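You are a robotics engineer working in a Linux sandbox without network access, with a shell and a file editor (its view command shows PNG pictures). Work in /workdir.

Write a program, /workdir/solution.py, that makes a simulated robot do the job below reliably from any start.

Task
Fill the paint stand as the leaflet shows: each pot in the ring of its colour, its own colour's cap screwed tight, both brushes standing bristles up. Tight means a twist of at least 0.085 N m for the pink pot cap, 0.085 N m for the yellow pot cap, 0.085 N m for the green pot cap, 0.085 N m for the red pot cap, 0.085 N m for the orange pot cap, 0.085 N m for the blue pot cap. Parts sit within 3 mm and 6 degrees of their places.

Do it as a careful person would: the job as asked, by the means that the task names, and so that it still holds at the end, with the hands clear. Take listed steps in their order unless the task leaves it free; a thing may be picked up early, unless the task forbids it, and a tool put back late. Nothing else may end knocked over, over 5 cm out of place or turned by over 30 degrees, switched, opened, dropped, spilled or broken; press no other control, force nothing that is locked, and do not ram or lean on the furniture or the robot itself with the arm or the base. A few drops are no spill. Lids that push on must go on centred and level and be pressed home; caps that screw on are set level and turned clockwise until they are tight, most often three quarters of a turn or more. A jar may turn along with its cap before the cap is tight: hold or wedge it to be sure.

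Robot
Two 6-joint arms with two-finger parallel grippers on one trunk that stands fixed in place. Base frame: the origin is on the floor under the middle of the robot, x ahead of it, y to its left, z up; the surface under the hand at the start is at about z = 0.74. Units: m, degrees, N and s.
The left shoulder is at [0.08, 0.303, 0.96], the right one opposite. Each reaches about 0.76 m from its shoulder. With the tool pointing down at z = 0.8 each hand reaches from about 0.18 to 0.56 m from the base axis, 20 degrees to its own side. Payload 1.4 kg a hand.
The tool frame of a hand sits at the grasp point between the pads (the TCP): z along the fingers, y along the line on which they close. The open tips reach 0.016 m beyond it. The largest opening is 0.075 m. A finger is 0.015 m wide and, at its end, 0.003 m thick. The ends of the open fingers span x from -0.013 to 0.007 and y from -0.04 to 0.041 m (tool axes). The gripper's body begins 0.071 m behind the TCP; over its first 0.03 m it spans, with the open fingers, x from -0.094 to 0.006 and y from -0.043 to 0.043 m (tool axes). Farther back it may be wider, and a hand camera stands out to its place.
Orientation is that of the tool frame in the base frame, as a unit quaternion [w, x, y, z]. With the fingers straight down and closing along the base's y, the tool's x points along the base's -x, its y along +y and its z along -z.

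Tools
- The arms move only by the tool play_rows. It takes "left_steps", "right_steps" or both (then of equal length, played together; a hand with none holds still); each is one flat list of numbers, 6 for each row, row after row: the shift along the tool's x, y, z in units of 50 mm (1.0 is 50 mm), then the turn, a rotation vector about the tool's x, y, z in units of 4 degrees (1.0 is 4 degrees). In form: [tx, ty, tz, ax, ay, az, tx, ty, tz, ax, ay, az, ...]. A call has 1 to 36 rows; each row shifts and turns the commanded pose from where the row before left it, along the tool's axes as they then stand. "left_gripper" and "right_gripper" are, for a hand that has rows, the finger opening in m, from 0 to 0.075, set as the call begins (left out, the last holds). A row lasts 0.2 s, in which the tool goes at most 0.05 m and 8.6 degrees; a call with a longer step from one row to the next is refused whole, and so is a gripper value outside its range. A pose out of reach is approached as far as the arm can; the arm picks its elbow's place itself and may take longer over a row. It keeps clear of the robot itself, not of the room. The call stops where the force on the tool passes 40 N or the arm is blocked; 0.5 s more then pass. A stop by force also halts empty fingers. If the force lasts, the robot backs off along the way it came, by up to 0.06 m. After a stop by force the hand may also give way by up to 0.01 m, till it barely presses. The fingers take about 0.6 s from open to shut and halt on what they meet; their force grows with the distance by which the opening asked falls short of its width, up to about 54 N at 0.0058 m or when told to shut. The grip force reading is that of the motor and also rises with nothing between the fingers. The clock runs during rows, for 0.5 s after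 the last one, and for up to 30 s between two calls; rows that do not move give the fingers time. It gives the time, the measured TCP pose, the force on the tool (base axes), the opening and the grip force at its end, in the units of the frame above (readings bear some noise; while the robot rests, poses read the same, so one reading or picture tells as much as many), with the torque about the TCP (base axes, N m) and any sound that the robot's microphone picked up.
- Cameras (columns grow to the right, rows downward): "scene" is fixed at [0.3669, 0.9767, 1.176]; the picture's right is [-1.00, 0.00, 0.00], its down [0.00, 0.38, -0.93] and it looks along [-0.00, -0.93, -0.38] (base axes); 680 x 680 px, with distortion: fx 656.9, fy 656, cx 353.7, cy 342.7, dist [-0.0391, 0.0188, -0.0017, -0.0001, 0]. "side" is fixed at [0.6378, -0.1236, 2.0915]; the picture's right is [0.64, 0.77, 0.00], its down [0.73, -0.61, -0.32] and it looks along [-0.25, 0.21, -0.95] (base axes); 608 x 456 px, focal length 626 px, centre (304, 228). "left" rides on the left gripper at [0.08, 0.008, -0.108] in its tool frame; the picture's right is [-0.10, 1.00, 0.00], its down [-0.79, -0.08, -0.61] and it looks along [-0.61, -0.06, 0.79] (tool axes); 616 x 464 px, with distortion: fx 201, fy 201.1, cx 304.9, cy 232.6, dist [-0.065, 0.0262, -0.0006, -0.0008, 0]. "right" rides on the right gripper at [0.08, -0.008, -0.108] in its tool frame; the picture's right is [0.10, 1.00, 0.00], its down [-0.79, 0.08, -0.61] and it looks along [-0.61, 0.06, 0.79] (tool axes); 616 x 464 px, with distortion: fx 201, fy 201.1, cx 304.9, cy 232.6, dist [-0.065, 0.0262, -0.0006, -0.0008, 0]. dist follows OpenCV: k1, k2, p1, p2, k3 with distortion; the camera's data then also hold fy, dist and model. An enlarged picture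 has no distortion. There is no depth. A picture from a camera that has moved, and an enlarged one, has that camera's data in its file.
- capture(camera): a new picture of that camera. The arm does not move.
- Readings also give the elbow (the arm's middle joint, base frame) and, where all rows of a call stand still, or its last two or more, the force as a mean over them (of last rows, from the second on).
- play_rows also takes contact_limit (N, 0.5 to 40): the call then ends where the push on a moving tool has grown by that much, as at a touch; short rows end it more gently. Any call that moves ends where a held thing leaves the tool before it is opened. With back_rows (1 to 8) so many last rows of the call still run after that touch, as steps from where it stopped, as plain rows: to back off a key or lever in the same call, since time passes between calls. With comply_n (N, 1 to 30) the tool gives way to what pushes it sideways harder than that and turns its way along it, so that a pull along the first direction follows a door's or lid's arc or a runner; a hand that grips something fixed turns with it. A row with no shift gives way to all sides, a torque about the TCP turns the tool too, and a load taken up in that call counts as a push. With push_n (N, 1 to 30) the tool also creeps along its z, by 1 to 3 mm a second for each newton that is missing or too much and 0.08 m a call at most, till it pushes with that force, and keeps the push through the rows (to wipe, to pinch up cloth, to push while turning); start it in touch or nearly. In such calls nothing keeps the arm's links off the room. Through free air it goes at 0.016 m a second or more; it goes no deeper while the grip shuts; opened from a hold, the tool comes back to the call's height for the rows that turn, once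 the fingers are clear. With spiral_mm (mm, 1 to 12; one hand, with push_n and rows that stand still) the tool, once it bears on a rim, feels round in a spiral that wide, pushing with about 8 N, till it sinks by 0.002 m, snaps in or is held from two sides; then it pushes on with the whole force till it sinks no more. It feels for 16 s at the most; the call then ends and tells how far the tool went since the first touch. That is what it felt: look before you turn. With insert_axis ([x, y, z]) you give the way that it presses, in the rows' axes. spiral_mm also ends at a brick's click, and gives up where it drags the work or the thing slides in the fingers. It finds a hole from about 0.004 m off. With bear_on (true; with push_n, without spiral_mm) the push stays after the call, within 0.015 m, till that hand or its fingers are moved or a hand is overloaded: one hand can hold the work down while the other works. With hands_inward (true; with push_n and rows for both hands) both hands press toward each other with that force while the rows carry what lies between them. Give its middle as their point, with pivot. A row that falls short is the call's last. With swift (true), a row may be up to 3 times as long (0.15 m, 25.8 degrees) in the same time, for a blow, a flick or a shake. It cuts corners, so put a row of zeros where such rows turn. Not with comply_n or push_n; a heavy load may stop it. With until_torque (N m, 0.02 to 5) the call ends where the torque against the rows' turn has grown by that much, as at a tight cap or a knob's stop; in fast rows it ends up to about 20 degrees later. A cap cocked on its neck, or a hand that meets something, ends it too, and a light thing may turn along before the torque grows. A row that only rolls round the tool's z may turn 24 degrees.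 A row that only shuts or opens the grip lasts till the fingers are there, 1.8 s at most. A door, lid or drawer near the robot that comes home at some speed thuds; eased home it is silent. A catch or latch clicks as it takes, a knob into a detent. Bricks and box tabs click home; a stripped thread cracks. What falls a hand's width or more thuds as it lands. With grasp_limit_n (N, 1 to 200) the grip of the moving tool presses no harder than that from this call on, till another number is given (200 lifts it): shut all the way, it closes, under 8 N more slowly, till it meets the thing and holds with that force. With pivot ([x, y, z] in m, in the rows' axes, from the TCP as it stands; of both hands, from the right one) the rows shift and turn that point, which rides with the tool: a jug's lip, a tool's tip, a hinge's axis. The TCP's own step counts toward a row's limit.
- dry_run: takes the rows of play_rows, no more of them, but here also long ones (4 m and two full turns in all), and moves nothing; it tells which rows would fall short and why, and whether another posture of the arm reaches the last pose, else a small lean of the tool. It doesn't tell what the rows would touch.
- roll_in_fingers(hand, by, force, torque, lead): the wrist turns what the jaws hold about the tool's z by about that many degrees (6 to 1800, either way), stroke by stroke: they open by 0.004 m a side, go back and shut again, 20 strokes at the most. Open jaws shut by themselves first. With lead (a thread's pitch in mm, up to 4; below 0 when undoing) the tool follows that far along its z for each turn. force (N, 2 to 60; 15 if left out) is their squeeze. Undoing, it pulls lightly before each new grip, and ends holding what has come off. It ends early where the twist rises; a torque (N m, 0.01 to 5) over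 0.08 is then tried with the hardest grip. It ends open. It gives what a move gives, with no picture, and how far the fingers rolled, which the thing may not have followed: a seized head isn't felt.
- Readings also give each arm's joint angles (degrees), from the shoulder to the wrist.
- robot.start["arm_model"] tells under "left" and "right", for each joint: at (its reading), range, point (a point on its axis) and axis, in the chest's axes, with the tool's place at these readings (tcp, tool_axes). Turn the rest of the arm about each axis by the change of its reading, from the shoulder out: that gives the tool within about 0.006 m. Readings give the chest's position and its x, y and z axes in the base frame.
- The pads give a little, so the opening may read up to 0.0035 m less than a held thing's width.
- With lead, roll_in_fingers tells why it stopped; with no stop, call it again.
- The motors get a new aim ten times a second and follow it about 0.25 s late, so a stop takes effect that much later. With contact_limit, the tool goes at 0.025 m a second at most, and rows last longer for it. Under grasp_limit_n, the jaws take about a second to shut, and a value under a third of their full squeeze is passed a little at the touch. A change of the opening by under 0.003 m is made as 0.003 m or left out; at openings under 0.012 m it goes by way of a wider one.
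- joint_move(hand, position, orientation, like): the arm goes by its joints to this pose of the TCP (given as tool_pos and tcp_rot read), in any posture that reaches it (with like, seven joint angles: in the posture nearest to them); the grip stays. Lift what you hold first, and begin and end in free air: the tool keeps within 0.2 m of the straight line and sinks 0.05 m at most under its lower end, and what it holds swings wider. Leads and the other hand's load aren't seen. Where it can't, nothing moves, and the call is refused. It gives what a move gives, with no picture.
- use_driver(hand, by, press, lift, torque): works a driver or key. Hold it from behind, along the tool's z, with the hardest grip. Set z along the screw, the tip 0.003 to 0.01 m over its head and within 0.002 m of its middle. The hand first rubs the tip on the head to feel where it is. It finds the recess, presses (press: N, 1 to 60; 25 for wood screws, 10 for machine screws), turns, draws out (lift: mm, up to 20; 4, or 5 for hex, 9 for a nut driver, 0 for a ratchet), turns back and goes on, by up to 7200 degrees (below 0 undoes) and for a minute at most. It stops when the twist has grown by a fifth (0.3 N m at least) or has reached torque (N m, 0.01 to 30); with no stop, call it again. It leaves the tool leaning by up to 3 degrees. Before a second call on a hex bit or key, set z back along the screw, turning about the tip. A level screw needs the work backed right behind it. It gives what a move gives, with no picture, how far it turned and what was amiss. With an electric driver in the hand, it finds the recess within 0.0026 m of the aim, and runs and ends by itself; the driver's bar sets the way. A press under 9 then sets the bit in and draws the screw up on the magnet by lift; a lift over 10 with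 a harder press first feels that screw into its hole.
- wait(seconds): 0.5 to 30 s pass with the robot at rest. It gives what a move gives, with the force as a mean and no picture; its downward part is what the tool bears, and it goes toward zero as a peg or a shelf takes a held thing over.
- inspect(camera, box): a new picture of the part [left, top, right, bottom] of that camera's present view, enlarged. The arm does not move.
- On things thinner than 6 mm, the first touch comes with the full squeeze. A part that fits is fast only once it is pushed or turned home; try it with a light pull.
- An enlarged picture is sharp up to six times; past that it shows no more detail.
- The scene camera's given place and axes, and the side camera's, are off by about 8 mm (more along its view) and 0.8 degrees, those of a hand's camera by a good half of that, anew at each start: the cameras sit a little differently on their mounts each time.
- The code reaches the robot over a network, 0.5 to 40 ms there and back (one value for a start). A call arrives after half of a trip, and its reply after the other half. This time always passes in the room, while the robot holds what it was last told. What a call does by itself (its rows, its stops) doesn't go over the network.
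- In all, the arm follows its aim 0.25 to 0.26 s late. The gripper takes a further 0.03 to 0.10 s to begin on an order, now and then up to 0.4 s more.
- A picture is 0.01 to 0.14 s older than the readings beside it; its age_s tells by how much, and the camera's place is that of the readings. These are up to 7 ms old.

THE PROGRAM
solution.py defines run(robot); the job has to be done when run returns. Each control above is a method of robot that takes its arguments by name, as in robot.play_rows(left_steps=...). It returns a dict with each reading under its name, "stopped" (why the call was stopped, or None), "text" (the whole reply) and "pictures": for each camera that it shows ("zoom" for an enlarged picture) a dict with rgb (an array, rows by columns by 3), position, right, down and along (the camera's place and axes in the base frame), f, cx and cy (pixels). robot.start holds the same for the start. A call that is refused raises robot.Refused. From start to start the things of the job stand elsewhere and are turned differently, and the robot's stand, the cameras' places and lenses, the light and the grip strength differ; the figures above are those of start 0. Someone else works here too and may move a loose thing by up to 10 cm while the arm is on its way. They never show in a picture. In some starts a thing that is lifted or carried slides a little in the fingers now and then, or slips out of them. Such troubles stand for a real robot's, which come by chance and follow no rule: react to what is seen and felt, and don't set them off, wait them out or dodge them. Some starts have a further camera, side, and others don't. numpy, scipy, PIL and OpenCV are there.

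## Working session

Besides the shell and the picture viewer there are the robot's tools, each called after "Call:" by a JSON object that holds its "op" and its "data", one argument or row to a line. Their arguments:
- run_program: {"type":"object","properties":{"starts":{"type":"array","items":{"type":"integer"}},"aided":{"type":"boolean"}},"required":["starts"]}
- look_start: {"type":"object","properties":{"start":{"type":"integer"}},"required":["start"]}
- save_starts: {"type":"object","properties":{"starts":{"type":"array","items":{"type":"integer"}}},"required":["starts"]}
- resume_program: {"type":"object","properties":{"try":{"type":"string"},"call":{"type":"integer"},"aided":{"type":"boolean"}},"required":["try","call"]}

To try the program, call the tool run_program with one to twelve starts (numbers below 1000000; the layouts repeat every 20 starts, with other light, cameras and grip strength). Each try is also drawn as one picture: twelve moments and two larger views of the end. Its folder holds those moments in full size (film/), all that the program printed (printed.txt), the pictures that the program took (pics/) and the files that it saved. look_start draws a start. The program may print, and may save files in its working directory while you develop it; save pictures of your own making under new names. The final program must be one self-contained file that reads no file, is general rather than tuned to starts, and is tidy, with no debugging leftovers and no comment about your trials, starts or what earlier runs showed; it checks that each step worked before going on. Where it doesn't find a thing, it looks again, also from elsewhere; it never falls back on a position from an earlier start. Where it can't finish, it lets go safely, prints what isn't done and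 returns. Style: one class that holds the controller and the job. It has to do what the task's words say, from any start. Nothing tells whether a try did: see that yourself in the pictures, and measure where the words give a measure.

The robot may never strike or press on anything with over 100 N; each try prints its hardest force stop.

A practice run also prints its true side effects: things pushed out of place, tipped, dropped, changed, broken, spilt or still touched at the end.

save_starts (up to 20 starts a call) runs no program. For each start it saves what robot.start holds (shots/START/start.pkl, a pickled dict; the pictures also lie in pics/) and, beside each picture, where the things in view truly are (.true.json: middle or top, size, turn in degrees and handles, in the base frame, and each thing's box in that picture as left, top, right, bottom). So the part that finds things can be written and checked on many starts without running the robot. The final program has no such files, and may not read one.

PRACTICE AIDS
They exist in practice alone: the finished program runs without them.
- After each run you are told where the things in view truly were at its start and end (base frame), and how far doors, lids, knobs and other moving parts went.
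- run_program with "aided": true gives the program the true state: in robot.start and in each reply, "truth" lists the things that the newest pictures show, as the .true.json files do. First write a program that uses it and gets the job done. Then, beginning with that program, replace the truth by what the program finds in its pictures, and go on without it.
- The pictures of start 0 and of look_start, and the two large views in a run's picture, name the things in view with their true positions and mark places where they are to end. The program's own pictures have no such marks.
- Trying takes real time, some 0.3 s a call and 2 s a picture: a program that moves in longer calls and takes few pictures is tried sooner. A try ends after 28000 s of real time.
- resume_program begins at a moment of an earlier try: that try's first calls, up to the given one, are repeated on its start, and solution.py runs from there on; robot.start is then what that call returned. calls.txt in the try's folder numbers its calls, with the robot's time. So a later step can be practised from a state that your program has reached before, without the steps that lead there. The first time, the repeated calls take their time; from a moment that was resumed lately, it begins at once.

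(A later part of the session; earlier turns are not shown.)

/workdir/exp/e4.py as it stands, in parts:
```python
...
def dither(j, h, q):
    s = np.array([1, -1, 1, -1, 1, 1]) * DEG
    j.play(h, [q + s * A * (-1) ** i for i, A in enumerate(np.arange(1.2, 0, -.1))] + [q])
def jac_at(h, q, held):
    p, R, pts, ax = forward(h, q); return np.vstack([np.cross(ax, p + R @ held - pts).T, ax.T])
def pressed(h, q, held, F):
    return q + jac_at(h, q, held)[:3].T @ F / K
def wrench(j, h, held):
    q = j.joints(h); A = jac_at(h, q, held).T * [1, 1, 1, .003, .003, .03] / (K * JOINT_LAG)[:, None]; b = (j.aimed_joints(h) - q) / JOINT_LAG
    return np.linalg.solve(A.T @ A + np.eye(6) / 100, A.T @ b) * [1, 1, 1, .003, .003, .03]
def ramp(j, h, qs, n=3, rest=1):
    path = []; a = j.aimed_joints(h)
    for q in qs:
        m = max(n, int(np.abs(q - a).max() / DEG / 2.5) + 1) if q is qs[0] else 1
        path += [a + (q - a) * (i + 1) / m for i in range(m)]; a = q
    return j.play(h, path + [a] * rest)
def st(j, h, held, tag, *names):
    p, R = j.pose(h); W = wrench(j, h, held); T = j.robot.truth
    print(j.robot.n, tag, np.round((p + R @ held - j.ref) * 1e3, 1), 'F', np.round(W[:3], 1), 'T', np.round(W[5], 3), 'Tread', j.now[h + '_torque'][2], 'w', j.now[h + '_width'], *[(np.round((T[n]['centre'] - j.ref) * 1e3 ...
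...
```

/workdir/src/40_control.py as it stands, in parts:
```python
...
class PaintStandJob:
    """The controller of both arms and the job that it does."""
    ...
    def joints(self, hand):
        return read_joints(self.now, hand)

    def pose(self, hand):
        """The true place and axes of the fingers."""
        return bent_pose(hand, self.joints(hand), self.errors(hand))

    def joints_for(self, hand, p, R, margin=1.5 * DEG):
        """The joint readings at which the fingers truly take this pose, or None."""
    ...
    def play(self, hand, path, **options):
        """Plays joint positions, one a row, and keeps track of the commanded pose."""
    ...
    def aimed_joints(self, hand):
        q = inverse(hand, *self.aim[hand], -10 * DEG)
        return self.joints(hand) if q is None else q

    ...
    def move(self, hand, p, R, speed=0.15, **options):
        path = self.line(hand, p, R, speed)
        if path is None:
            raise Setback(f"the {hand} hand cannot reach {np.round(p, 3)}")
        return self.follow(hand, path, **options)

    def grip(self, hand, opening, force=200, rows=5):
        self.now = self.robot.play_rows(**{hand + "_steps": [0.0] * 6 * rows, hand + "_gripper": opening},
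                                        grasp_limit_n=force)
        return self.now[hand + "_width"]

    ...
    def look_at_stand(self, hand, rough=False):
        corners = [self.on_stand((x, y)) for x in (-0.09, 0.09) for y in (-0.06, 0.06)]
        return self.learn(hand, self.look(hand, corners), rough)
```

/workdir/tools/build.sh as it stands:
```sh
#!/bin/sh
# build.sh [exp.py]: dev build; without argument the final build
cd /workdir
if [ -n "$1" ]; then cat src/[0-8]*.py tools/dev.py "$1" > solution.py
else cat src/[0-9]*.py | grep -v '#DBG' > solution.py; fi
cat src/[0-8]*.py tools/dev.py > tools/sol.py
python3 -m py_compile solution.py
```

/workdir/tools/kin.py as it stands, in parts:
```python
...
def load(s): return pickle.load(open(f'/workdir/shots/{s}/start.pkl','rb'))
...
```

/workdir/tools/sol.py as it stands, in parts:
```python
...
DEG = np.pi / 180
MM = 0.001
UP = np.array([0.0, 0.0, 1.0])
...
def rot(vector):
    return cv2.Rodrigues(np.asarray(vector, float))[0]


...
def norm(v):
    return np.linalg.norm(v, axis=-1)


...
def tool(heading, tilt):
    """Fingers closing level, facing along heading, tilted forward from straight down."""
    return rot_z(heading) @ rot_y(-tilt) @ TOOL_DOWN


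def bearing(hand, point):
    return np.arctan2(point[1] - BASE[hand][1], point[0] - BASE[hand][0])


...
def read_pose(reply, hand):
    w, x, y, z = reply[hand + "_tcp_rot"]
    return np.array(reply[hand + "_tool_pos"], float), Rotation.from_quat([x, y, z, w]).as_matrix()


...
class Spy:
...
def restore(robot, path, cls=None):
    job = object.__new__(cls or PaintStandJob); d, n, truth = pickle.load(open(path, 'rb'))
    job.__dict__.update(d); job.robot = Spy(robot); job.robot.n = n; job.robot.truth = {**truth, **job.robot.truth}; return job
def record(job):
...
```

Call:
{"op": "resume_program", "data": {
  "try": "015_start0",
  "call": 167,
  "aided": true
}}

```text
start 0: the program ran to its end; ended at 284 s after 46 calls; force stops 0; side effects: pot cap green is still touched; picture: runs/019_start0/film.png
truly, at the start (base frame, m): paint stand middle [0.387, 0.136, 0.757], turned 97.0 degrees; pink paint pot middle [0.472, 0.471, 0.763], turned -38.0 degrees; yellow paint pot middle [0.312, 0.465, 0.763], turned -138.0 degrees; green paint pot middle [0.373, 0.372, 0.763], turned 10.0 degrees; red paint pot middle [0.476, 0.381, 0.763], turned -13.0 degrees; orange paint pot middle [0.316, 0.375, 0.763], turned -113.0 degrees; blue paint pot middle [0.413, 0.476, 0.763], turned -74.0 degrees; chubby brush middle [0.356, -0.199, 0.762], turned -92.0 degrees; chubby brush middle [0.355, -0.245, 0.762], turned -92.0 degrees; pink pot cap middle [0.294, -0.148, 0.751], turned -132.0 degrees; yellow pot cap middle [0.446, -0.153, 0.751], turned -52.0 degrees; green pot cap middle [0.356, -0.096, 0.751], turned -112.0 degrees; red pot cap middle [0.28, -0.094, 0.751], turned -152.0 degrees; orange pot cap middle [0.37, -0.15, 0.751], turned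 -92.0 degrees; blue pot cap middle [0.432, -0.098, 0.751], turned -72.0 degrees; cap tray middle [0.361, -0.164, 0.75], turned -92.0 degrees
truly, at the end (base frame, m): paint stand middle [0.387, 0.135, 0.757], turned 97.0 degrees; pink paint pot middle [0.472, 0.471, 0.763], turned -38.0 degrees; yellow paint pot middle [0.354, 0.131, 0.779], turned -149.0 degrees; green paint pot middle [0.346, 0.192, 0.797], turned -24.0 degrees; red paint pot middle [0.476, 0.381, 0.763], turned -13.0 degrees; orange paint pot middle [0.316, 0.375, 0.763], turned -113.0 degrees; blue paint pot middle [0.413, 0.203, 0.779], turned -103.0 degrees; chubby brush middle [0.356, -0.199, 0.762], turned -92.0 degrees; chubby brush middle [0.355, -0.245, 0.762], turned -92.0 degrees; pink pot cap middle [0.294, -0.148, 0.751], turned -132.0 degrees; yellow pot cap middle [0.446, -0.153, 0.751], turned -52.0 degrees; green pot cap middle [0.346, 0.191, 0.814], turned -72.0 degrees; red pot cap middle [0.28, -0.094, 0.751], turned -152.0 degrees; orange pot cap middle [0.37, -0.15, 0.751], turned -92.0 degrees; blue pot cap middle [0.432, -0.098, 0.751], turned -72.0 degrees; pot tray middle [0.394, 0.423, 0.747], turned -88.0 degrees
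173 === (0, 0) own [1.2 0.7 5.8] F [ 0.7  2.3 -4.2] T -0.037 Tread 0.01 w 0.0315 ([1, 2, 6], -72.0, 2) ([0, 0, -18], -17.0, 0)
3 [1, 2, 24]  3 [1, 1, 24]  5 [1, 1, 24]  5 [0, 0, 24]  7 [1, 1, 24]  7 [1, -1, 24]  9 [3, 2, 25]  9 [2, -1, 24]  11 [4, 3, 25]  11 [5, 0, 24]  
183    end [ 5.5 -1.6  5.1] F [ 0.3 -0.1 -1.5] T 0.019 Tread -0.01 w 0.0315 ([5, 0, 6], -71.0, 0) ([0, 0, -18], -18.0, 0)
184    up [ 2.9 -3.5 19.2] F [-0.5 -0.3  1.6] T -0.059 Tread 0.02 w 0.0315 ([4, -3, 18], -72.0, 1) ([0, 0, -18], -18.0, 0)
189 === (2, 0) own [3.4 3.2 5.6] F [ 0.2  1.4 -3. ] T -0.08 Tread 0.02 w 0.0315 ([5, 3, 6], -72.0, 1) ([0, 0, -18], -18.0, 0)
3 [5, 3, 24]  3 [4, 1, 24]  5 [4, 1, 24]  5 [3, 1, 24]  7 [4, 3, 24]  7 [3, 0, 24]  9 [4, 3, 24]  9 [5, 1, 24]  11 [5, 3, 25]  11 [8, 0, 24]  
199    end [ 8.4 -0.7  5.2] F [-0.  -0.5 -1. ] T -0.005 Tread 0.0 w 0.0315 ([8, 1, 6], -71.0, 1) ([0, 1, -18], -18.0, 0)
200    up [ 4.3 -4.3 17. ] F [-0.8 -0.6  2.4] T -0.077 Tread 0.01 w 0.0315 ([6, -4, 16], -72.0, 2) ([0, 1, -18], -18.0, 0)
204 === (0, -2) own [ 0.7 -1.7  5.4] F [ 0.5  2.1 -3.7] T -0.113 Tread 0.04 w 0.0315 ([2, -2, 6], -72.0, 1) ([0, 0, -18], -19.0, 0)
3 [2, -2, 24]  3 [2, -3, 24]  5 [2, -2, 24]  5 [1, -3, 24]  7 [2, 1, 24]  7 [1, -2, 24]  9 [1, 1, 24]  9 [0, -1, 18]  
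212    end [ 2.2 -4.9 -0.3] F [-0.4 -1.7  1.5] T 0.04 Tread -0.03 w 0.0311 ([1, -3, 1], -72.0, 3) ([1, -2, -17], -24.0, 3)
213    up [ 0.6 -5.3 18. ] F [-0.7 -1.   2.8] T -0.052 Tread 0.03 w 0.0311 ([1, -5, 17], -72.0, 2) ([1, -4, 0], -24.0, 2)
```

```bash
cd /workdir; head -12 runs/019*/printed.txt | cut -c1-220
```

```text
173 === (0, 0) own [1.2 0.7 5.8] F [ 0.7  2.3 -4.2] T -0.037 Tread 0.01 w 0.0315 ([1, 2, 6], -72.0, 2) ([0, 0, -18], -17.0, 0)
3 [1, 2, 24]  3 [1, 1, 24]  5 [1, 1, 24]  5 [0, 0, 24]  7 [1, 1, 24]  7 [1, -1, 24]  9 [3, 2, 25]  9 [2, -1, 24]  11 [4, 3, 25]  11 [5, 0, 24]  
183    end [ 5.5 -1.6  5.1] F [ 0.3 -0.1 -1.5] T 0.019 Tread -0.01 w 0.0315 ([5, 0, 6], -71.0, 0) ([0, 0, -18], -18.0, 0)
184    up [ 2.9 -3.5 19.2] F [-0.5 -0.3  1.6] T -0.059 Tread 0.02 w 0.0315 ([4, -3, 18], -72.0, 1) ([0, 0, -18], -18.0, 0)
189 === (2, 0) own [3.4 3.2 5.6] F [ 0.2  1.4 -3. ] T -0.08 Tread 0.02 w 0.0315 ([5, 3, 6], -72.0, 1) ([0, 0, -18], -18.0, 0)
3 [5, 3, 24]  3 [4, 1, 24]  5 [4, 1, 24]  5 [3, 1, 24]  7 [4, 3, 24]  7 [3, 0, 24]  9 [4, 3, 24]  9 [5, 1, 24]  11 [5, 3, 25]  11 [8, 0, 24]  
199    end [ 8.4 -0.7  5.2] F [-0.  -0.5 -1. ] T -0.005 Tread 0.0 w 0.0315 ([8, 1, 6], -71.0, 1) ([0, 1, -18], -18.0, 0)
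200    up [ 4.3 -4.3 17. ] F [-0.8 -0.6  2.4] T -0.077 Tread 0.01 w 0.0315 ([6, -4, 16], -72.0, 2) ([0, 1, -18], -18.0, 0)
204 === (0, -2) own [ 0.7 -1.7  5.4] F [ 0.5  2.1 -3.7] T -0.113 Tread 0.04 w 0.0315 ([2, -2, 6], -72.0, 1) ([0, 0, -18], -19.0, 0)
3 [2, -2, 24]  3 [2, -3, 24]  5 [2, -2, 24]  5 [1, -3, 24]  7 [2, 1, 24]  7 [1, -2, 24]  9 [1, 1, 24]  9 [0, -1, 18]  
212    end [ 2.2 -4.9 -0.3] F [-0.4 -1.7  1.5] T 0.04 Tread -0.03 w 0.0311 ([1, -3, 1], -72.0, 3) ([1, -2, -17], -24.0, 3)
213    up [ 0.6 -5.3 18. ] F [-0.7 -1.   2.8] T -0.052 Tread 0.03 w 0.0311 ([1, -5, 17], -72.0, 2) ([1, -4, 0], -24.0, 2)
```

```bash
cd /workdir
cat > exp/e4a.py <<'EOF'
def run(robot):
    j = restore(robot, '/workdir/runs/015_start0/ck_near.pkl'); record(j); T = j.robot.truth
    h = 'right'; n = 'green pot cap'; pot = 'green paint pot'; tilt = 28 * DEG; held = j.held
    b = bearing(h, j.ref); a0 = 0
    for off, mode in (((1, 0), 'robot'), ((0, 2), 'robot'), ((-2, 0), 'robot'), ((0, -2), 'robot')):
        RR = lambda a: tool(b + a * DEG, tilt)
        at = lambda d, a: j.joints_for(h, j.ref + np.array(d) * MM - RR(a) @ held, RR(a))
        j.ref = np.array(T[pot]['centre']) + [0, 0, .018]
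        fix = np.zeros(3)
        for k in range(5):
            j.play(h, [at([*off, z] + fix, a0) for z in (14, 24, 24, 16, 10, 6, 4, 4)]); p, Rn = j.pose(h); e = (p + Rn @ held - j.ref) / MM - [*off, 0]
            if norm(e[:2]) < .6: break
            fix[:2] -= .7 * e[:2]
        c = np.array([*off, 4]) + fix * .5
        st(j, h, held, f'=== {off} {mode}', n, pot)
        rel = lambda: np.round((np.array(T[n]['centre']) - T[pot]['centre']) * 1e3).astype(int).tolist()
        t0 = j.now['time']
        j.now = j.robot.play_rows(right_steps=[0.] * 12, push_n=8, spiral_mm=4, insert_axis=[float(v) for v in RR(a0).T @ -UP]); print(j.now['time'] - t0)
        print('lag', (j.aimed_joints(h) - j.joints(h)) / DEG, j.now['right_contact_force']); j.aim[h] = read_pose(j.now, h)
        st(j, h, held, '   end', n, pot)
        j.now = j.robot.wait(seconds=1); print(j.now['right_mean force']); st(j, h, held, '   wait', n, pot)
        if rel()[2] < 21:
            c = [0, 0, 0]
            for a in range(a0, 40, 10):
                ramp(j, h, [pressed(h, at(c, a + 5 * i), held, [0, 0, 1.]) for i in range(1, 3)], 1, 0); st(j, h, held, '   undo', n, pot)
                if T[n]['centre'][2] - T[pot]['centre'][2] > .022: break
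        ramp(j, h, [at([*off, 30], 20)], 3); st(j, h, held, '   up', n, pot)
        if T[pot]['centre'][2] > .781: break
        dither(j, h, j.aimed_joints(h)); print((j.aimed_joints(h) - j.joints(h)) / DEG); j.aim[h] = read_pose(j.now, h)
EOF
cat exp/h.py exp/e4a.py > exp/e4.py; tools/build.sh exp/e4.py
```

```text
(no output)
```

Call:
{"op": "resume_program", "data": {
  "try": "015_start0",
  "call": 167,
  "aided": true
}}

```text
start 0: the program ran to its end; ended at 232 s after 6 calls; force stops 0; side effects: pot cap green is still touched; picture: runs/020_start0/film.png
truly, at the start (base frame, m): paint stand middle [0.387, 0.136, 0.757], turned 97.0 degrees; pink paint pot middle [0.472, 0.471, 0.763], turned -38.0 degrees; yellow paint pot middle [0.312, 0.465, 0.763], turned -138.0 degrees; green paint pot middle [0.373, 0.372, 0.763], turned 10.0 degrees; red paint pot middle [0.476, 0.381, 0.763], turned -13.0 degrees; orange paint pot middle [0.316, 0.375, 0.763], turned -113.0 degrees; blue paint pot middle [0.413, 0.476, 0.763], turned -74.0 degrees; chubby brush middle [0.356, -0.199, 0.762], turned -92.0 degrees; chubby brush middle [0.355, -0.245, 0.762], turned -92.0 degrees; pink pot cap middle [0.294, -0.148, 0.751], turned -132.0 degrees; yellow pot cap middle [0.446, -0.153, 0.751], turned -52.0 degrees; green pot cap middle [0.356, -0.096, 0.751], turned -112.0 degrees; red pot cap middle [0.28, -0.094, 0.751], turned -152.0 degrees; orange pot cap middle [0.37, -0.15, 0.751], turned -92.0 degrees; blue pot cap middle [0.432, -0.098, 0.751], turned -72.0 degrees; cap tray middle [0.361, -0.164, 0.75], turned -92.0 degrees
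truly, at the end (base frame, m): paint stand middle [0.387, 0.136, 0.757], turned 97.0 degrees; pink paint pot middle [0.472, 0.471, 0.763], turned -38.0 degrees; yellow paint pot middle [0.354, 0.131, 0.779], turned -150.0 degrees; green paint pot middle [0.344, 0.191, 0.784], turned -13.0 degrees; red paint pot middle [0.476, 0.381, 0.763], turned -13.0 degrees; orange paint pot middle [0.316, 0.375, 0.763], turned -113.0 degrees; blue paint pot middle [0.413, 0.204, 0.779], turned -103.0 degrees; chubby brush middle [0.356, -0.199, 0.762], turned -92.0 degrees; chubby brush middle [0.355, -0.245, 0.762], turned -92.0 degrees; pink pot cap middle [0.294, -0.148, 0.751], turned -132.0 degrees; yellow pot cap middle [0.446, -0.153, 0.751], turned -52.0 degrees; green pot cap middle [0.344, 0.195, 0.804], turned -56.0 degrees; red pot cap middle [0.28, -0.094, 0.751], turned -152.0 degrees; orange pot cap middle [0.37, -0.15, 0.751], turned -92.0 degrees; blue pot cap middle [0.432, -0.098, 0.751], turned -72.0 degrees; pot tray middle [0.394, 0.423, 0.747], turned -88.0 degrees
170 === (1, 0) robot [1.  0.1 6.3] F [-0.1  0.5 -0.7] T -0.067 Tread 0.02 w 0.0315 ([3, 0, 6], -82.0, 1) ([0, 0, -18], -16.0, 0)
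18.400000000000006
lag [  0.3351  10.193  -28.6387  35.3271   0.5385   0.5872] [0.0, -0.3, 11.4]
171    end [7.3 8.8 0.3] F [-0. -0.  0.] T -0.003 Tread -0.09 w 0.0311 ([9, 12, 5], -82.0, 5) ([1, 1, -18], -16.0, 1)
[-0.08, 0.58, 10.86]
172    wait [7.3 8.8 0.2] F [-0. -0.  0.] T -0.003 Tread -0.11 w 0.0311 ([9, 12, 5], -82.0, 5) ([1, 1, -18], -16.0, 1)
173    up [-1.9 -4.   3.7] F [0.1 0.4 1.7] T -0.166 Tread -0.02 w 0.0311 ([-1, 0, 7], -56.0, 30) ([-1, -4, -13], -13.0, 34)
```

```bash
cd /workdir
cat > exp/e4a.py <<'EOF'
def run(robot):
    j = restore(robot, '/workdir/runs/015_start0/ck_near.pkl'); record(j); T = j.robot.truth
    h = 'right'; n = 'green pot cap'; pot = 'green paint pot'; tilt = 33 * DEG; held = j.held
    b = bearing(h, j.ref); a0 = 10; U = -np.r_[np.cos(b), np.sin(b), 0]; V = np.cross(UP, U)
    tilt = 28 * DEG
    RR = lambda a, th=0: rot(V * th * DEG) @ tool(b + a * DEG, tilt)
    at = lambda d, a, th=0: j.joints_for(h, j.ref + np.array(d) * MM - RR(a, th) @ held, RR(a, th))
    rel = lambda: np.round((np.array(T[n]['centre']) - T[pot]['centre']) * 1e3).astype(int).tolist()
    hs = []
    for k in range(8):
        j.play(h, [at(np.r_[np.random.default_rng(k).uniform(-3, 3, 2), z], a0, 4) for z in (30, 30, 20, 12, 12)]); p, Rn = j.pose(h); hs.append(Rn.T @ (T[n]['centre'] - p))
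    held = np.mean(hs, 0); print(held, np.std(hs, 0))
    for th, e in [(th, e) for th in (5, 8) for e in ((0, 0), (0, 1.5), (0, -1.5), (1.5, 0), (-1.5, 0))]:
        j.ref = np.array(T[pot]['centre']) + [0, 0, .018]
        e3 = e[0] * U + e[1] * V; off = e3 + 2.5 * U; fix = np.zeros(3)
        for k in range(5):
            j.play(h, [at(off + UP * z + fix, a0, th) for z in (16, 26, 26, 18, 12, 8, 6, 6)]); p, Rn = j.pose(h); er = ((p + Rn @ held - j.ref) / MM - off) * [1, 1, 0]
            if norm(er) < .7: break
            fix -= .7 * er
        print('===', th, e, rel(), end=' ')
        F = [0, 0, -3]; c = off + fix * .5 + 4 * UP
        ramp(j, h, [at(off + fix - 2 * UP, a0, th), pressed(h, at(c, a0, th), held, F)], 2); print('touch', rel(), end=' ')
        a = a0
        for s in range(1, 6):
            a -= 5; t = th * min(1, (5 - s) / 2)
            ramp(j, h, [pressed(h, at(c - U * min(s * 3, 7, 7 if s < 4 else 4), a, t), held, F)], 2, 0); print(rel(), int(T[pot]['tilt']), end=' ')
        print(); st(j, h, held, '   end', n, pot)
        if rel()[2] < 21:
            c = [0, 0, 0]
            for a in range(a, 45, 10):
                ramp(j, h, [pressed(h, at(c, a + 5 * i), held, [0, 0, .5]) for i in range(1, 3)], 1, 0); print('undo', rel(), int(T[n]['yaw'] - T[pot]['yaw']), T[pot]['centre'][2], end=' ')
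                if rel()[2] > 22: break
            print()
        ramp(j, h, [at([0, 0, 25], a0)], 3)
        if T[pot]['centre'][2] > .781: break
EOF
cat exp/h.py exp/e4a.py > exp/e4.py; tools/build.sh exp/e4.py
```

```text
(no output)
```

Call:
{"op": "resume_program", "data": {
  "try": "015_start0",
  "call": 167,
  "aided": true
}}

```text
start 0: the program ran to its end; ended at 240 s after 25 calls; force stops 0; side effects: pot cap green is still touched; picture: runs/021_start0/film.png
truly, at the start (base frame, m): paint stand middle [0.387, 0.136, 0.757], turned 97.0 degrees; pink paint pot middle [0.472, 0.471, 0.763], turned -38.0 degrees; yellow paint pot middle [0.312, 0.465, 0.763], turned -138.0 degrees; green paint pot middle [0.373, 0.372, 0.763], turned 10.0 degrees; red paint pot middle [0.476, 0.381, 0.763], turned -13.0 degrees; orange paint pot middle [0.316, 0.375, 0.763], turned -113.0 degrees; blue paint pot middle [0.413, 0.476, 0.763], turned -74.0 degrees; chubby brush middle [0.356, -0.199, 0.762], turned -92.0 degrees; chubby brush middle [0.355, -0.245, 0.762], turned -92.0 degrees; pink pot cap middle [0.294, -0.148, 0.751], turned -132.0 degrees; yellow pot cap middle [0.446, -0.153, 0.751], turned -52.0 degrees; green pot cap middle [0.356, -0.096, 0.751], turned -112.0 degrees; red pot cap middle [0.28, -0.094, 0.751], turned -152.0 degrees; orange pot cap middle [0.37, -0.15, 0.751], turned -92.0 degrees; blue pot cap middle [0.432, -0.098, 0.751], turned -72.0 degrees; cap tray middle [0.361, -0.164, 0.75], turned -92.0 degrees
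truly, at the end (base frame, m): paint stand middle [0.387, 0.136, 0.757], turned 97.0 degrees; pink paint pot middle [0.472, 0.471, 0.763], turned -38.0 degrees; yellow paint pot middle [0.354, 0.131, 0.779], turned -150.0 degrees; green paint pot middle [0.346, 0.188, 0.792], turned -2.0 degrees; red paint pot middle [0.476, 0.381, 0.763], turned -13.0 degrees; orange paint pot middle [0.316, 0.375, 0.763], turned -113.0 degrees; blue paint pot middle [0.413, 0.204, 0.779], turned -103.0 degrees; chubby brush middle [0.356, -0.199, 0.762], turned -92.0 degrees; chubby brush middle [0.355, -0.245, 0.762], turned -92.0 degrees; pink pot cap middle [0.294, -0.148, 0.751], turned -132.0 degrees; yellow pot cap middle [0.446, -0.153, 0.751], turned -52.0 degrees; green pot cap middle [0.347, 0.189, 0.81], turned -72.0 degrees; red pot cap middle [0.28, -0.094, 0.751], turned -152.0 degrees; orange pot cap middle [0.37, -0.15, 0.751], turned -92.0 degrees; blue pot cap middle [0.432, -0.098, 0.751], turned -72.0 degrees; pot tray middle [0.394, 0.423, 0.747], turned -88.0 degrees
[ 0.0005 -0.0021  0.0147] [0.0005 0.0009 0.0004]
=== 5 (0, 0) [-1, -2, 28] touch [-1, -2, 24] [-1, -2, 24] 0 [0, -1, 24] 1 [0, -1, 24] 2 [0, -1, 18] 1 [1, 0, 18] 2 
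185    end [ 0.3 -0.3 -0. ] F [-0.9 -1.1 -0.5] T -0.088 Tread 0.05 w 0.0315 ([2, 0, 0], -97.0, 2) ([1, 0, -18], -24.0, 2)
undo [0, 0, 18] -69 0.779 undo [0, 0, 18] -69 0.779 undo [0, 0, 18] -69 0.782 undo [0, 1, 18] -69 0.784 undo [0, 0, 18] -69 0.784 undo [0, 0, 18] -69 0.784
```

```bash
cd /workdir
cat > exp/e4a.py <<'EOF'
def run(robot):
    j = restore(robot, '/workdir/runs/017_start0/ck_mid.pkl'); record(j); T = j.robot.truth
    h = 'right'; n = 'green pot cap'; pot = 'green paint pot'; tilt = 28 * DEG; held = j.held
    b = bearing(h, j.ref); RR = lambda a: tool(b + a * DEG, tilt)
    at = lambda d, a: j.joints_for(h, j.ref + np.array(d) * MM - RR(a) @ held, RR(a))
    c = np.array([.3, 1, -5.])
    for f in (8, 16, 24, 32):
        j.grip(h, 0, 200, 6); F = [0, 0, -f]
        ramp(j, h, [pressed(h, at(c, 35), held, F)], 5); st(j, h, held, f'=== press {f}', n, pot); print(j.now['right_contact_force'])
        for a in range(30, -40, -10):
            if not ramp(j, h, [pressed(h, at(c, a + 5), held, F), pressed(h, at(c, a), held, F)], 1, 3): return
            lag = (j.aimed_joints(h) - j.joints(h)) * K
            print(a, 'rel', (T[n]['yaw'] - T[pot]['yaw'] + 180) % 360 - 180, 'pot', T[pot]['yaw'], T[pot]['tilt'], 'tq', np.round(lag, 3), 'T', np.round(wrench(j, h, held)[5], 3), j.now[h + '_torque'], j.now[h + '_mean force'], np.round((j.pose(h)[0] + j.pose(h)[1] @ held - j.ref) * 1e3, 1))
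        ramp(j, h, [at(c, -35)], 5); j.grip(h, .045); st(j, h, held, '  open', n, pot, 'paint stand')
        ramp(j, h, [at(c, -35 + 7 * i) for i in range(1, 11)], 1)
    ramp(j, h, [at(c + [0, 0, 50], 35)], 3); j.look_at_stand(h)
EOF
cat exp/h.py exp/e4a.py > exp/e4.py; tools/build.sh exp/e4.py
```

```text
(no output)
```

Call:
{"op": "resume_program", "data": {
  "try": "017_start0",
  "call": 224,
  "aided": true
}}

```text
start 0: the program ran to its end; ended at 400 s after 50 calls; force stops 0; side effects: none; picture: runs/022_start0/film.png
truly, at the start (base frame, m): paint stand middle [0.387, 0.136, 0.757], turned 97.0 degrees; pink paint pot middle [0.472, 0.471, 0.763], turned -38.0 degrees; yellow paint pot middle [0.312, 0.465, 0.763], turned -138.0 degrees; green paint pot middle [0.373, 0.372, 0.763], turned 10.0 degrees; red paint pot middle [0.476, 0.381, 0.763], turned -13.0 degrees; orange paint pot middle [0.316, 0.375, 0.763], turned -113.0 degrees; blue paint pot middle [0.413, 0.476, 0.763], turned -74.0 degrees; chubby brush middle [0.356, -0.199, 0.762], turned -92.0 degrees; chubby brush middle [0.355, -0.245, 0.762], turned -92.0 degrees; pink pot cap middle [0.294, -0.148, 0.751], turned -132.0 degrees; yellow pot cap middle [0.446, -0.153, 0.751], turned -52.0 degrees; green pot cap middle [0.356, -0.096, 0.751], turned -112.0 degrees; red pot cap middle [0.28, -0.094, 0.751], turned -152.0 degrees; orange pot cap middle [0.37, -0.15, 0.751], turned -92.0 degrees; blue pot cap middle [0.432, -0.098, 0.751], turned -72.0 degrees; cap tray middle [0.361, -0.164, 0.75], turned -92.0 degrees
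truly, at the end (base frame, m): paint stand middle [0.387, 0.136, 0.757], turned 96.0 degrees; pink paint pot middle [0.472, 0.471, 0.763], turned -38.0 degrees; yellow paint pot middle [0.354, 0.131, 0.779], turned -150.0 degrees; green paint pot middle [0.346, 0.196, 0.779], turned 20.0 degrees; red paint pot middle [0.476, 0.381, 0.763], turned -13.0 degrees; orange paint pot middle [0.316, 0.375, 0.763], turned -113.0 degrees; blue paint pot middle [0.413, 0.204, 0.779], turned -103.0 degrees; chubby brush middle [0.356, -0.199, 0.762], turned -92.0 degrees; chubby brush middle [0.355, -0.245, 0.762], turned -92.0 degrees; pink pot cap middle [0.294, -0.148, 0.751], turned -132.0 degrees; yellow pot cap middle [0.446, -0.153, 0.751], turned -52.0 degrees; green pot cap middle [0.346, 0.196, 0.794], turned -21.0 degrees; red pot cap middle [0.28, -0.094, 0.751], turned -152.0 degrees; orange pot cap middle [0.37, -0.15, 0.751], turned -92.0 degrees; blue pot cap middle [0.432, -0.098, 0.751], turned -72.0 degrees; pot tray middle [0.394, 0.423, 0.747], turned -88.0 degrees
, 0)
[-0.1, 4.2, 24.1]
30 rel -37.0 pot 150.0 1 tq [ 0.299 13.419  6.754  1.629 -0.662 -0.2  ] T -0.212 [0.04, -0.07, 0.15] [1.1, 1.73, 23.79] [-1.5 -3.7 -8.4]
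20 rel -40.0 pot 143.0 1 tq [ 0.305 13.357  6.893  1.783 -0.538 -0.21 ] T -0.231 [0.07, -0.1, 0.11] [-0.26, -0.61, 22.87] [-2.2 -3.6 -8.8]
10 rel -41.0 pot 134.0 1 tq [ 0.37  12.728  8.469  1.696 -0.375 -0.206] T -0.237 [0.06, -0.16, 0.13] [0.99, 1.48, 23.73] [-2.1 -3.8 -8.6]
0 rel -41.0 pot 124.0 1 tq [ 0.194 13.163  7.594  1.829 -0.173 -0.222] T -0.243 [0.07, -0.15, 0.14] [0.89, 1.43, 24.05] [-2.7 -3.6 -8.5]
-10 rel -41.0 pot 114.0 0 tq [ 0.129 13.255  7.339  1.819  0.044 -0.205] T -0.217 [0.16, -0.18, 0.16] [-0.92, -2.12, 23.64] [-2.6 -3.8 -8.7]
-20 rel -40.0 pot 104.0 0 tq [ 0.127 13.142  7.647  1.687  0.196 -0.238] T -0.249 [0.16, -0.19, 0.09] [-1.55, -3.01, 23.75] [-2.8 -3.6 -8.2]
-30 rel -40.0 pot 94.0 1 tq [ 0.279 12.952  7.936  1.503  0.326 -0.245] T -0.256 [0.15, -0.22, 0.13] [-2.02, -3.26, 23.43] [-2.4 -3.5 -8. ]
259   open [2.2 1.  1.2] F [-0.5 -0.3  0.3] T -0.126 Tread 0.03 w 0.0448 ([2, 1, -3], 49.0, 0) ([2, 1, -18], 89.0, 0) ([42, -59, -40], 96.0, 0)
262 === press 32 [ -3.7  -6.8 -18. ] F [ -0.6  -1.2 -29.3] T -0.021 Tread 0.01 w 0.0311 ([1, 0, -3], 49.0, 0) ([1, 0, -18], 89.0, 0)
[-2.6, -1.1, 28.9]
30 rel -40.0 pot 85.0 0 tq [ 0.273 16.032 10.22   2.065 -0.85  -0.237] T -0.253 [0.23, -0.04, 0.14] [2.54, 4.44, 29.68] [ -3.8  -7.  -18.1]
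20 rel -40.0 pot 75.0 1 tq [ 0.408 16.048 10.39   2.271 -0.704 -0.246] T -0.274 [0.18, -0.14, 0.14] [2.84, 4.6, 29.44] [ -4.   -6.8 -18.1]
10 rel -40.0 pot 65.0 1 tq [ 0.355 16.09  10.463  2.4   -0.457 -0.227] T -0.252 [0.16, -0.16, 0.14] [1.41, 2.5, 29.77] [ -4.1  -6.7 -18. ]
0 rel -40.0 pot 55.0 0 tq [ 0.264 16.363  9.869  2.51  -0.199 -0.206] T -0.227 [0.24, -0.24, 0.16] [1.76, 2.95, 30.26] [ -4.5  -6.7 -18.2]
-10 rel -40.0 pot 45.0 1 tq [ 0.382 16.36   9.911  2.463 -0.012 -0.254] T -0.282 [0.29, -0.33, 0.1] [-2.11, -3.6, 29.77] [ -4.1  -6.8 -18.1]
-20 rel -40.0 pot 35.0 1 tq [ 0.282 16.295 10.016  2.313  0.219 -0.233] T -0.263 [0.33, -0.35, 0.12] [-1.72, -3.28, 29.37] [ -4.9  -6.4 -17.8]
-30 rel -40.0 pot 25.0 1 tq [ 0.34  16.772  8.992  2.197  0.425 -0.225] T -0.265 [0.22, -0.29, 0.15] [-1.98, -4.2, 28.99] [ -4.8  -6.3 -17.4]
271   open [ 2.2  0.5 -1.2] F [-1.3 -1.   2.1] T -0.2 Tread 0.03 w 0.0451 ([1, 1, -3], -21.0, 0) ([1, 1, -18], 20.0, 0) ([42, -59, -40], 96.0, 0)
LEARN right [ 0.11  0.2  -0.15] [ 2.  -0.8  0.8] 7.8 [ 0.3857  0.1366 97.2167]
```

```bash
cd /workdir; head -22 runs/022*/printed.txt | cut -c1-220
```

```text
226 === press 8 [ 0.7 -0.4 -3.3] F [-0.1  0.2 -8.1] T -0.017 Tread -0.02 w 0.0311 ([0, 0, -3], -104.0, 1) ([1, 0, -18], -84.0, 1)
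[-5.3, -8.6, 8.1]
30 rel -21.0 pot -88.0 0 tq [ 0.337  4.429  3.246  0.438 -0.304 -0.091] T -0.123 [-0.03, 0.08, 0.05] [3.31, 4.27, 9.41] [ 0.5  0.1 -3. ]
20 rel -23.0 pot -96.0 0 tq [ 0.427  4.441  3.273  0.507 -0.319 -0.135] T -0.178 [-0.08, 0.07, 0.11] [3.27, 4.65, 9.48] [ 0.3  0.7 -2.9]
10 rel -24.0 pot -105.0 0 tq [ 0.334  4.663  2.911  0.591 -0.214 -0.119] T -0.147 [-0.04, 0.06, 0.11] [-0.06, -0.37, 8.32] [ 0.6  0.9 -2.7]
0 rel -24.0 pot -115.0 0 tq [ 0.264  4.474  3.262  0.558 -0.155 -0.087] T -0.115 [0.09, -0.03, 0.11] [-0.01, -0.26, 9.04] [-0.1  1.1 -3.1]
-10 rel -25.0 pot -124.0 0 tq [ 0.494  5.1    2.045  0.682 -0.148 -0.154] T -0.191 [0.07, 0.0, 0.09] [-1.2, -2.19, 8.48] [ 0.7  0.5 -2.8]
-20 rel -25.0 pot -134.0 0 tq [ 0.34   4.984  2.199  0.634 -0.059 -0.153] T -0.185 [0.1, -0.03, 0.08] [-3.46, -7.1, 8.13] [ 0.2  0.8 -3. ]
-30 rel -25.0 pot -144.0 0 tq [ 0.411  5.167  1.976  0.594 -0.023 -0.163] T -0.199 [0.07, -0.07, 0.05] [-3.36, -6.54, 8.09] [ 0.3  0.7 -2.5]
235   open [ 2.1  0.4 -0.1] F [-0.2 -0.1  0.2] T -0.094 Tread 0.03 w 0.0451 ([2, 0, -3], -174.0, 0) ([2, 0, -18], -150.0, 0) ([42, -59, -40], 97.0, 0)
238 === press 16 [-0.  -1.6 -5.4] F [ -0.1   0.3 -15.9] T 0.002 Tread -0.01 w 0.0311 ([1, 0, -3], -174.0, 0) ([1, 0, -18], -150.0, 0)
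[-0.2, -0.4, 15.6]
30 rel -27.0 pot -151.0 0 tq [ 0.236  8.484  5.933  0.943 -0.475 -0.182] T -0.214 [0.02, 0.07, 0.12] [-0.5, -0.51, 15.57] [-0.7 -1.4 -5.6]
20 rel -31.0 pot -157.0 0 tq [ 0.197  8.97   4.944  1.184 -0.377 -0.121] T -0.142 [-0.03, 0.01, 0.13] [1.58, 2.07, 16.59] [-1.1 -0.7 -5.8]
10 rel -33.0 pot -165.0 0 tq [ 0.4    8.432  6.12   1.138 -0.319 -0.155] T -0.191 [0.01, -0.07, 0.11] [0.62, 1.0, 16.54] [-0.4 -0.7 -5.8]
0 rel -33.0 pot -175.0 0 tq [ 0.338  9.1    4.773  1.296 -0.181 -0.156] T -0.183 [0.05, -0.05, 0.13] [-0.73, -2.41, 15.74] [-0.6 -0.9 -5.7]
-10 rel -34.0 pot 176.0 0 tq [ 0.244  9.375  4.24   1.322 -0.026 -0.15 ] T -0.173 [0.09, -0.05, 0.1] [-2.01, -4.01, 15.58] [-0.8 -1.2 -5.6]
-20 rel -34.0 pot 166.0 0 tq [ 0.312  9.454  4.095  1.281  0.051 -0.189] T -0.222 [0.08, -0.09, 0.12] [-2.6, -4.98, 15.84] [-0.8 -0.9 -5.4]
-30 rel -34.0 pot 156.0 0 tq [ 0.331  8.889  5.307  1.039  0.179 -0.144] T -0.163 [0.07, -0.13, 0.09] [-1.64, -2.77, 16.37] [-0.5 -0.7 -5.1]
247   open [ 2.9  1.2 -0.1] F [-0.2 -0.  -0.1] T -0.128 Tread 0.01 w 0.0451 ([1, 1, -3], 117.0, 0) ([1, 1, -18], 151.0, 0) ([42, -59, -40], 97.0, 0)
250 === press 24 [-1.1 -3.6 -8.5] F [ -0.3  -0.4 -22.5] T -0.007 Tread -0.03 w 0.0308 ([2, 1, -3], 117.0, 0) ([2, 1, -18], 151.0, 0)
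[-0.1, 4.2, 24.1]
```

```bash
cd /workdir; python3 - <<'EOF'
import pickle,glob
d=pickle.load(open(sorted(glob.glob('runs/022_start0/views/*.pkl'))[-1],'rb'))
for k in ('green pot cap','green paint pot','paint stand','brush0'): print(d['truth'][k])
EOF
ls runs/022_start0 runs/022_start0/film runs/022_start0/pics; tail -3 runs/022_start0/calls.txt | cut -c1-300
```

```text
{'name': 'green pot cap', 'centre': [0.346, 0.196, 0.794], 'size': [0.032, 0.032, 0.012], 'yaw': -21.0, 'tilt': 0, 'foot_top_z': [0.788, 0.8]}
{'name': 'green paint pot', 'centre': [0.346, 0.196, 0.779], 'size': [0.032, 0.032, 0.036], 'yaw': 20.0, 'tilt': 0, 'foot_top_z': [0.761, 0.797]}
{'name': 'paint stand', 'centre': [0.387, 0.136, 0.757], 'size': [0.29, 0.15, 0.034], 'yaw': 96.0, 'tilt': 0, 'foot_top_z': [0.74, 0.774]}
{'name': 'chubby brush', 'centre': [0.356, -0.199, 0.762], 'size': [0.014, 0.014, 0.136], 'yaw': -92.0, 'tilt': 90, 'foot_top_z': [0.754, 0.77]}
runs/022_start0:
calls.txt
film
film.png
pics
printed.txt
solution.py
views

runs/022_start0/film:
00_199s.png
01_211s.png
02_222s.png
03_248s.png
04_261s.png
05_276s.png
06_291s.png
07_308s.png
08_325s.png
09_360s.png
10_380s.png
11_400s.png

runs/022_start0/pics:
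317_zoom.json
317_zoom.png
272 398.5 s play_rows
273 400.3 s play_rows
274 400.3 s inspect
```

```bash
cd /workdir; cat > exp/e4a.py <<'EOF'
def run(robot):
    j = PaintStandJob(Spy(robot)); h = 'right'; j.ref = np.zeros(3); held = np.array([0, 0, .016])
    R0 = tool(30 * DEG, 25 * DEG); p0 = np.array([.53, -.04, .80]); b = 30
    j.move(h, p0 + UP * .08, R0); j.grip(h, .06, 30); j.move(h, p0, R0)
    for rep in range(2):
        for a in list(range(35, -36, -10)) + list(range(-25, 36, 10)):
            R = tool((b + a) * DEG, 25 * DEG); ramp(j, h, [j.joints_for(h, p0 - R @ held + UP * .02, R)], 2, 3)
            print(a, np.round(wrench(j, h, held)[5], 2), j.now[h + '_torque'][2], end=' | ')
        print()
    j.move(h, p0, R0)
    for z in np.arange(.775, .70, -.004):
        j.move(h, p0 * [1, 1, 0] + UP * z, R0, .03, rest=2)
        if j.pose(h)[0][2] > z + .008: break
    qc = j.joints(h)
    for t in (0, .1, .2, .3, .4, .3, .2, .1, 0, -.1, -.2, -.3, -.4, -.3, -.2, -.1, 0):
        q = j.joints(h) if t else qc
        ramp(j, h, [q + jac_at(h, q, held).T @ [0, 0, -25, 0, 0, t] / K], 3, 3)
        print(t, np.round(wrench(j, h, held), 3), j.now[h + '_torque'], j.now[h + '_mean force'], np.round((j.aimed_joints(h) - j.joints(h)) * K, 2), np.round((j.joints(h) - qc) / DEG, 1))
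    j.move(h, p0, R0)
EOF
cat exp/h.py exp/e4a.py > exp/e4.py; tools/build.sh exp/e4.py
```

```text
(no output)
```

Call:
{"op": "run_program", "data": {
  "starts": [0],
  "aided": true
}}

```text
start 0: the program ran to its end; ended at 113 s after 60 calls; force stops 0; side effects: none; picture: runs/023_start0/film.png
truly, at the start (base frame, m): paint stand middle [0.387, 0.136, 0.757], turned 97.0 degrees; pink paint pot middle [0.472, 0.471, 0.763], turned -38.0 degrees; yellow paint pot middle [0.312, 0.465, 0.763], turned -138.0 degrees; green paint pot middle [0.373, 0.372, 0.763], turned 10.0 degrees; red paint pot middle [0.476, 0.381, 0.763], turned -13.0 degrees; orange paint pot middle [0.316, 0.375, 0.763], turned -113.0 degrees; blue paint pot middle [0.413, 0.476, 0.763], turned -74.0 degrees; chubby brush middle [0.356, -0.199, 0.762], turned -92.0 degrees; chubby brush middle [0.355, -0.245, 0.762], turned -92.0 degrees; pink pot cap middle [0.294, -0.148, 0.751], turned -132.0 degrees; yellow pot cap middle [0.446, -0.153, 0.751], turned -52.0 degrees; green pot cap middle [0.356, -0.096, 0.751], turned -112.0 degrees; red pot cap middle [0.28, -0.094, 0.751], turned -152.0 degrees; orange pot cap middle [0.37, -0.15, 0.751], turned -92.0 degrees; blue pot cap middle [0.432, -0.098, 0.751], turned -72.0 degrees; cap tray middle [0.361, -0.164, 0.75], turned -92.0 degrees
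truly, at the end (base frame, m): paint stand middle [0.387, 0.136, 0.757], turned 97.0 degrees; pink paint pot middle [0.472, 0.471, 0.763], turned -38.0 degrees; yellow paint pot middle [0.312, 0.465, 0.763], turned -138.0 degrees; green paint pot middle [0.373, 0.372, 0.763], turned 10.0 degrees; red paint pot middle [0.476, 0.381, 0.763], turned -13.0 degrees; orange paint pot middle [0.316, 0.375, 0.763], turned -113.0 degrees; blue paint pot middle [0.413, 0.476, 0.763], turned -74.0 degrees; chubby brush middle [0.356, -0.199, 0.762], turned -92.0 degrees; chubby brush middle [0.355, -0.245, 0.762], turned -92.0 degrees; pink pot cap middle [0.294, -0.148, 0.751], turned -132.0 degrees; yellow pot cap middle [0.446, -0.153, 0.751], turned -52.0 degrees; green pot cap middle [0.356, -0.096, 0.751], turned -112.0 degrees; red pot cap middle [0.28, -0.094, 0.751], turned -152.0 degrees; orange pot cap middle [0.37, -0.15, 0.751], turned -92.0 degrees; blue pot cap middle [0.432, -0.098, 0.751], turned -72.0 degrees; cap tray middle [0.361, -0.164, 0.75], turned -92.0 degrees
9 -0.5  1.7  0.1  0.2]
0.2 [ -0.048  -0.1   -24.597   0.     -0.      0.187] [0.01, -0.18, -0.18] [-1.45, -0.17, 24.23] [ 0.13 12.85  7.33  1.51  0.04  0.18] [-0.   0.9 -0.6  1.7  0.2  0.2]
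0.3 [ -0.423  -0.311 -23.746   0.001   0.002   0.284] [0.03, -0.13, -0.31] [-0.53, 0.33, 24.16] [ 0.16 13.25  6.57  1.6   0.09  0.27] [ 0.1  0.7 -0.1  1.2  0.2  0.3]
0.4 [  0.074   0.01  -24.907  -0.     -0.001   0.382] [-0.01, -0.15, -0.44] [-0.71, 0.53, 24.73] [ 0.37 12.79  7.55  1.51  0.11  0.37] [ 0.1  0.7 -0.3  1.4  0.3  0.3]
0.3 [  0.113   0.087 -25.052   0.     -0.001   0.299] [-0.04, -0.08, -0.34] [0.78, 0.87, 24.4] [ 0.28 12.73  7.68  1.48  0.1   0.28] [ 0.1  0.9 -0.6  1.7  0.2  0.2]
0.2 [ -0.493  -0.266 -23.666  -0.001   0.001   0.194] [0.05, -0.14, -0.25] [-1.46, -0.49, 24.65] [ 0.21 13.25  6.53  1.61  0.05  0.18] [ 0.1  0.7 -0.1  1.2  0.2  0.2]
0.1 [  0.196   0.114 -25.221   0.     -0.001   0.108] [-0.02, -0.04, -0.14] [2.24, 1.48, 24.56] [ 0.12 12.69  7.81  1.48  0.02  0.1 ] [ 0.1  0.8 -0.5  1.6  0.2  0.2]
0 [ -0.259  -0.125 -23.86    0.001  -0.     -0.026] [0.11, -0.14, 0.05] [-1.07, -0.65, 23.25] [-0.05 12.23  7.46  1.55 -0.02 -0.03] [0.  0.6 0.  1.1 0.  0.1]
-0.1 [ -0.161  -0.031 -24.471  -0.002  -0.001  -0.082] [0.04, -0.05, 0.07] [1.65, 0.94, 24.8] [ 0.06 12.87  7.28  1.55 -0.06 -0.08] [-0.1  0.7 -0.   1.1 -0.   0.1]
-0.2 [ -0.04   -0.009 -24.692  -0.     -0.     -0.195] [0.07, -0.03, 0.19] [1.95, 0.79, 24.74] [-0.15 12.89  7.36  1.53 -0.1  -0.18] [-0.1  0.7 -0.1  1.2  0.   0.1]
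-0.3 [ -0.287  -0.156 -24.132  -0.      0.     -0.274] [0.05, -0.05, 0.33] [2.41, 1.35, 24.91] [-0.25 13.13  6.87  1.59 -0.13 -0.26] [-0.2  0.5  0.2  0.9 -0.  -0. ]
-0.4 [ -0.219  -0.088 -24.31    0.001   0.001  -0.387] [0.03, -0.03, 0.34] [1.88, 1.01, 24.56] [-0.38 13.01  7.07  1.58 -0.16 -0.37] [-0.2  0.5  0.3  0.8 -0.1 -0. ]
-0.3 [ -0.31   -0.202 -24.053   0.      0.001  -0.293] [0.06, -0.12, 0.31] [-0.9, -0.02, 24.27] [-0.3  13.07  6.9   1.61 -0.14 -0.27] [-0.2  0.4  0.6  0.5 -0.  -0. ]
-0.2 [ -0.026  -0.007 -24.725   0.001  -0.     -0.207] [0.05, -0.18, 0.23] [-1.58, -0.74, 24.28] [-0.21 12.83  7.45  1.56 -0.1  -0.2 ] [-0.2  0.4  0.5  0.6 -0.   0.1]
-0.1 [ -0.077  -0.097 -24.553   0.001   0.     -0.101] [0.05, -0.14, 0.1] [-1.34, -0.36, 24.33] [-0.17 12.92  7.28  1.57 -0.06 -0.09] [-0.1  0.4  0.5  0.6  0.   0.1]
0 [ -0.319  -0.214 -23.68    0.002   0.     -0.012] [0.09, -0.1, 0.12] [-1.42, -0.89, 23.49] [-0.11 12.29  7.33  1.57 -0.02 -0.01] [ 0.1  0.6  0.1  1.  -0.   0.1]
```

```bash
cd /workdir; head -4 runs/023*/printed.txt | cut -c1-420
```

```text
35 0.09 -0.04 | 25 -0.08 0.04 | 15 -0.08 0.04 | 5 -0.05 0.06 | -5 -0.1 0.05 | -15 -0.03 0.06 | -25 -0.03 0.04 | -35 -0.03 0.08 | -25 0.05 -0.06 | -15 0.06 -0.04 | -5 0.09 -0.06 | 5 0.06 -0.04 | 15 0.1 -0.08 | 25 0.09 -0.05 | 35 0.15 -0.06 | 
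35 0.15 -0.06 | 25 -0.03 0.03 | 15 -0.01 0.06 | 5 -0.07 0.08 | -5 -0.06 0.05 | -15 -0.02 0.06 | -25 -0.11 0.05 | -35 -0.05 0.07 | -25 0.06 -0.04 | -15 0.06 -0.03 | -5 0.04 -0.04 | 5 0.09 -0.06 | 15 0.12 -0.03 | 25 0.03 -0.04 | 35 0.1 -0.06 | 
0 [  0.235   0.168 -24.989  -0.     -0.002  -0.03 ] [0.12, -0.08, 0.04] [-1.12, -0.45, 22.89] [ 0.06 11.89  8.31  1.43 -0.04 -0.03] [-0.   0.9 -0.6  1.8  0.1  0.2]
0.1 [ -0.221  -0.067 -24.324  -0.001  -0.      0.092] [0.02, -0.07, -0.08] [0.8, 0.98, 24.5] [ 0.16 12.96  7.1   1.53  0.02  0.09] [-0.1  0.9 -0.5  1.7  0.1  0.2]
```

```bash
cd /workdir
cat > exp/e4a.py <<'EOF'
def run(robot):
    j = restore(robot, '/workdir/runs/017_start0/ck_mid.pkl'); record(j); T = j.robot.truth
    h = 'right'; n = 'green pot cap'; pot = 'green paint pot'; tilt = 28 * DEG; held = j.held
    b = bearing(h, j.ref); U = np.r_[np.cos(b), np.sin(b), 0]; V = np.cross(UP, U)
    c = np.array([.3, 1, -5.])
    for f, fl, lean in ((0, 0 * U, 0), (25, 0 * U, 0), (25, -8 * U, 0), (25, 8 * U, 0), (25, 14 * U, 0), (10, 5 * U, 6), (20, 12 * U, 6)):
        RR = lambda a: rot(V * lean * DEG) @ tool(b + a * DEG, tilt)
        at = lambda d, a: j.joints_for(h, j.ref + np.array(d) * MM + U * lean * .4 * MM - RR(a) @ held, RR(a))
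        if f: j.grip(h, 0, 200, 6)
        F = fl - f * UP
        ramp(j, h, [pressed(h, at(c, 30), held, F)], 5); st(j, h, held, f'=== press {f} {fl @ U:.0f} {lean}', n, pot); res = []
        for a in range(20, -30, -10):
            if not ramp(j, h, [pressed(h, at(c, a + 5), held, F), pressed(h, at(c, a), held, F)], 1, 3): return
            res.append([(T[n]['yaw'] - T[pot]['yaw'] + 180) % 360 - 180, T[pot]['tilt'], wrench(j, h, held)[5], j.now[h + '_torque'][2], T[pot]['centre'][2]])
        print(np.array(res).T[:4], j.now[h + '_mean force'], res[-1][4], T['paint stand']['centre'])
        lean = 0
        ramp(j, h, [pressed(h, at(c, -20), held, -5 * UP), at(c, -20)], 5); j.grip(h, .045); st(j, h, held, '  open', n, pot, 'paint stand')
        ramp(j, h, [at(c, -20 + 5 * i) for i in range(1, 11)], 1)
    ramp(j, h, [at(c + [0, 0, 50], 35)], 3); j.look_at_stand(h)
EOF
cat exp/h.py exp/e4a.py > exp/e4.py; tools/build.sh exp/e4.py
```

```text
(no output)
```

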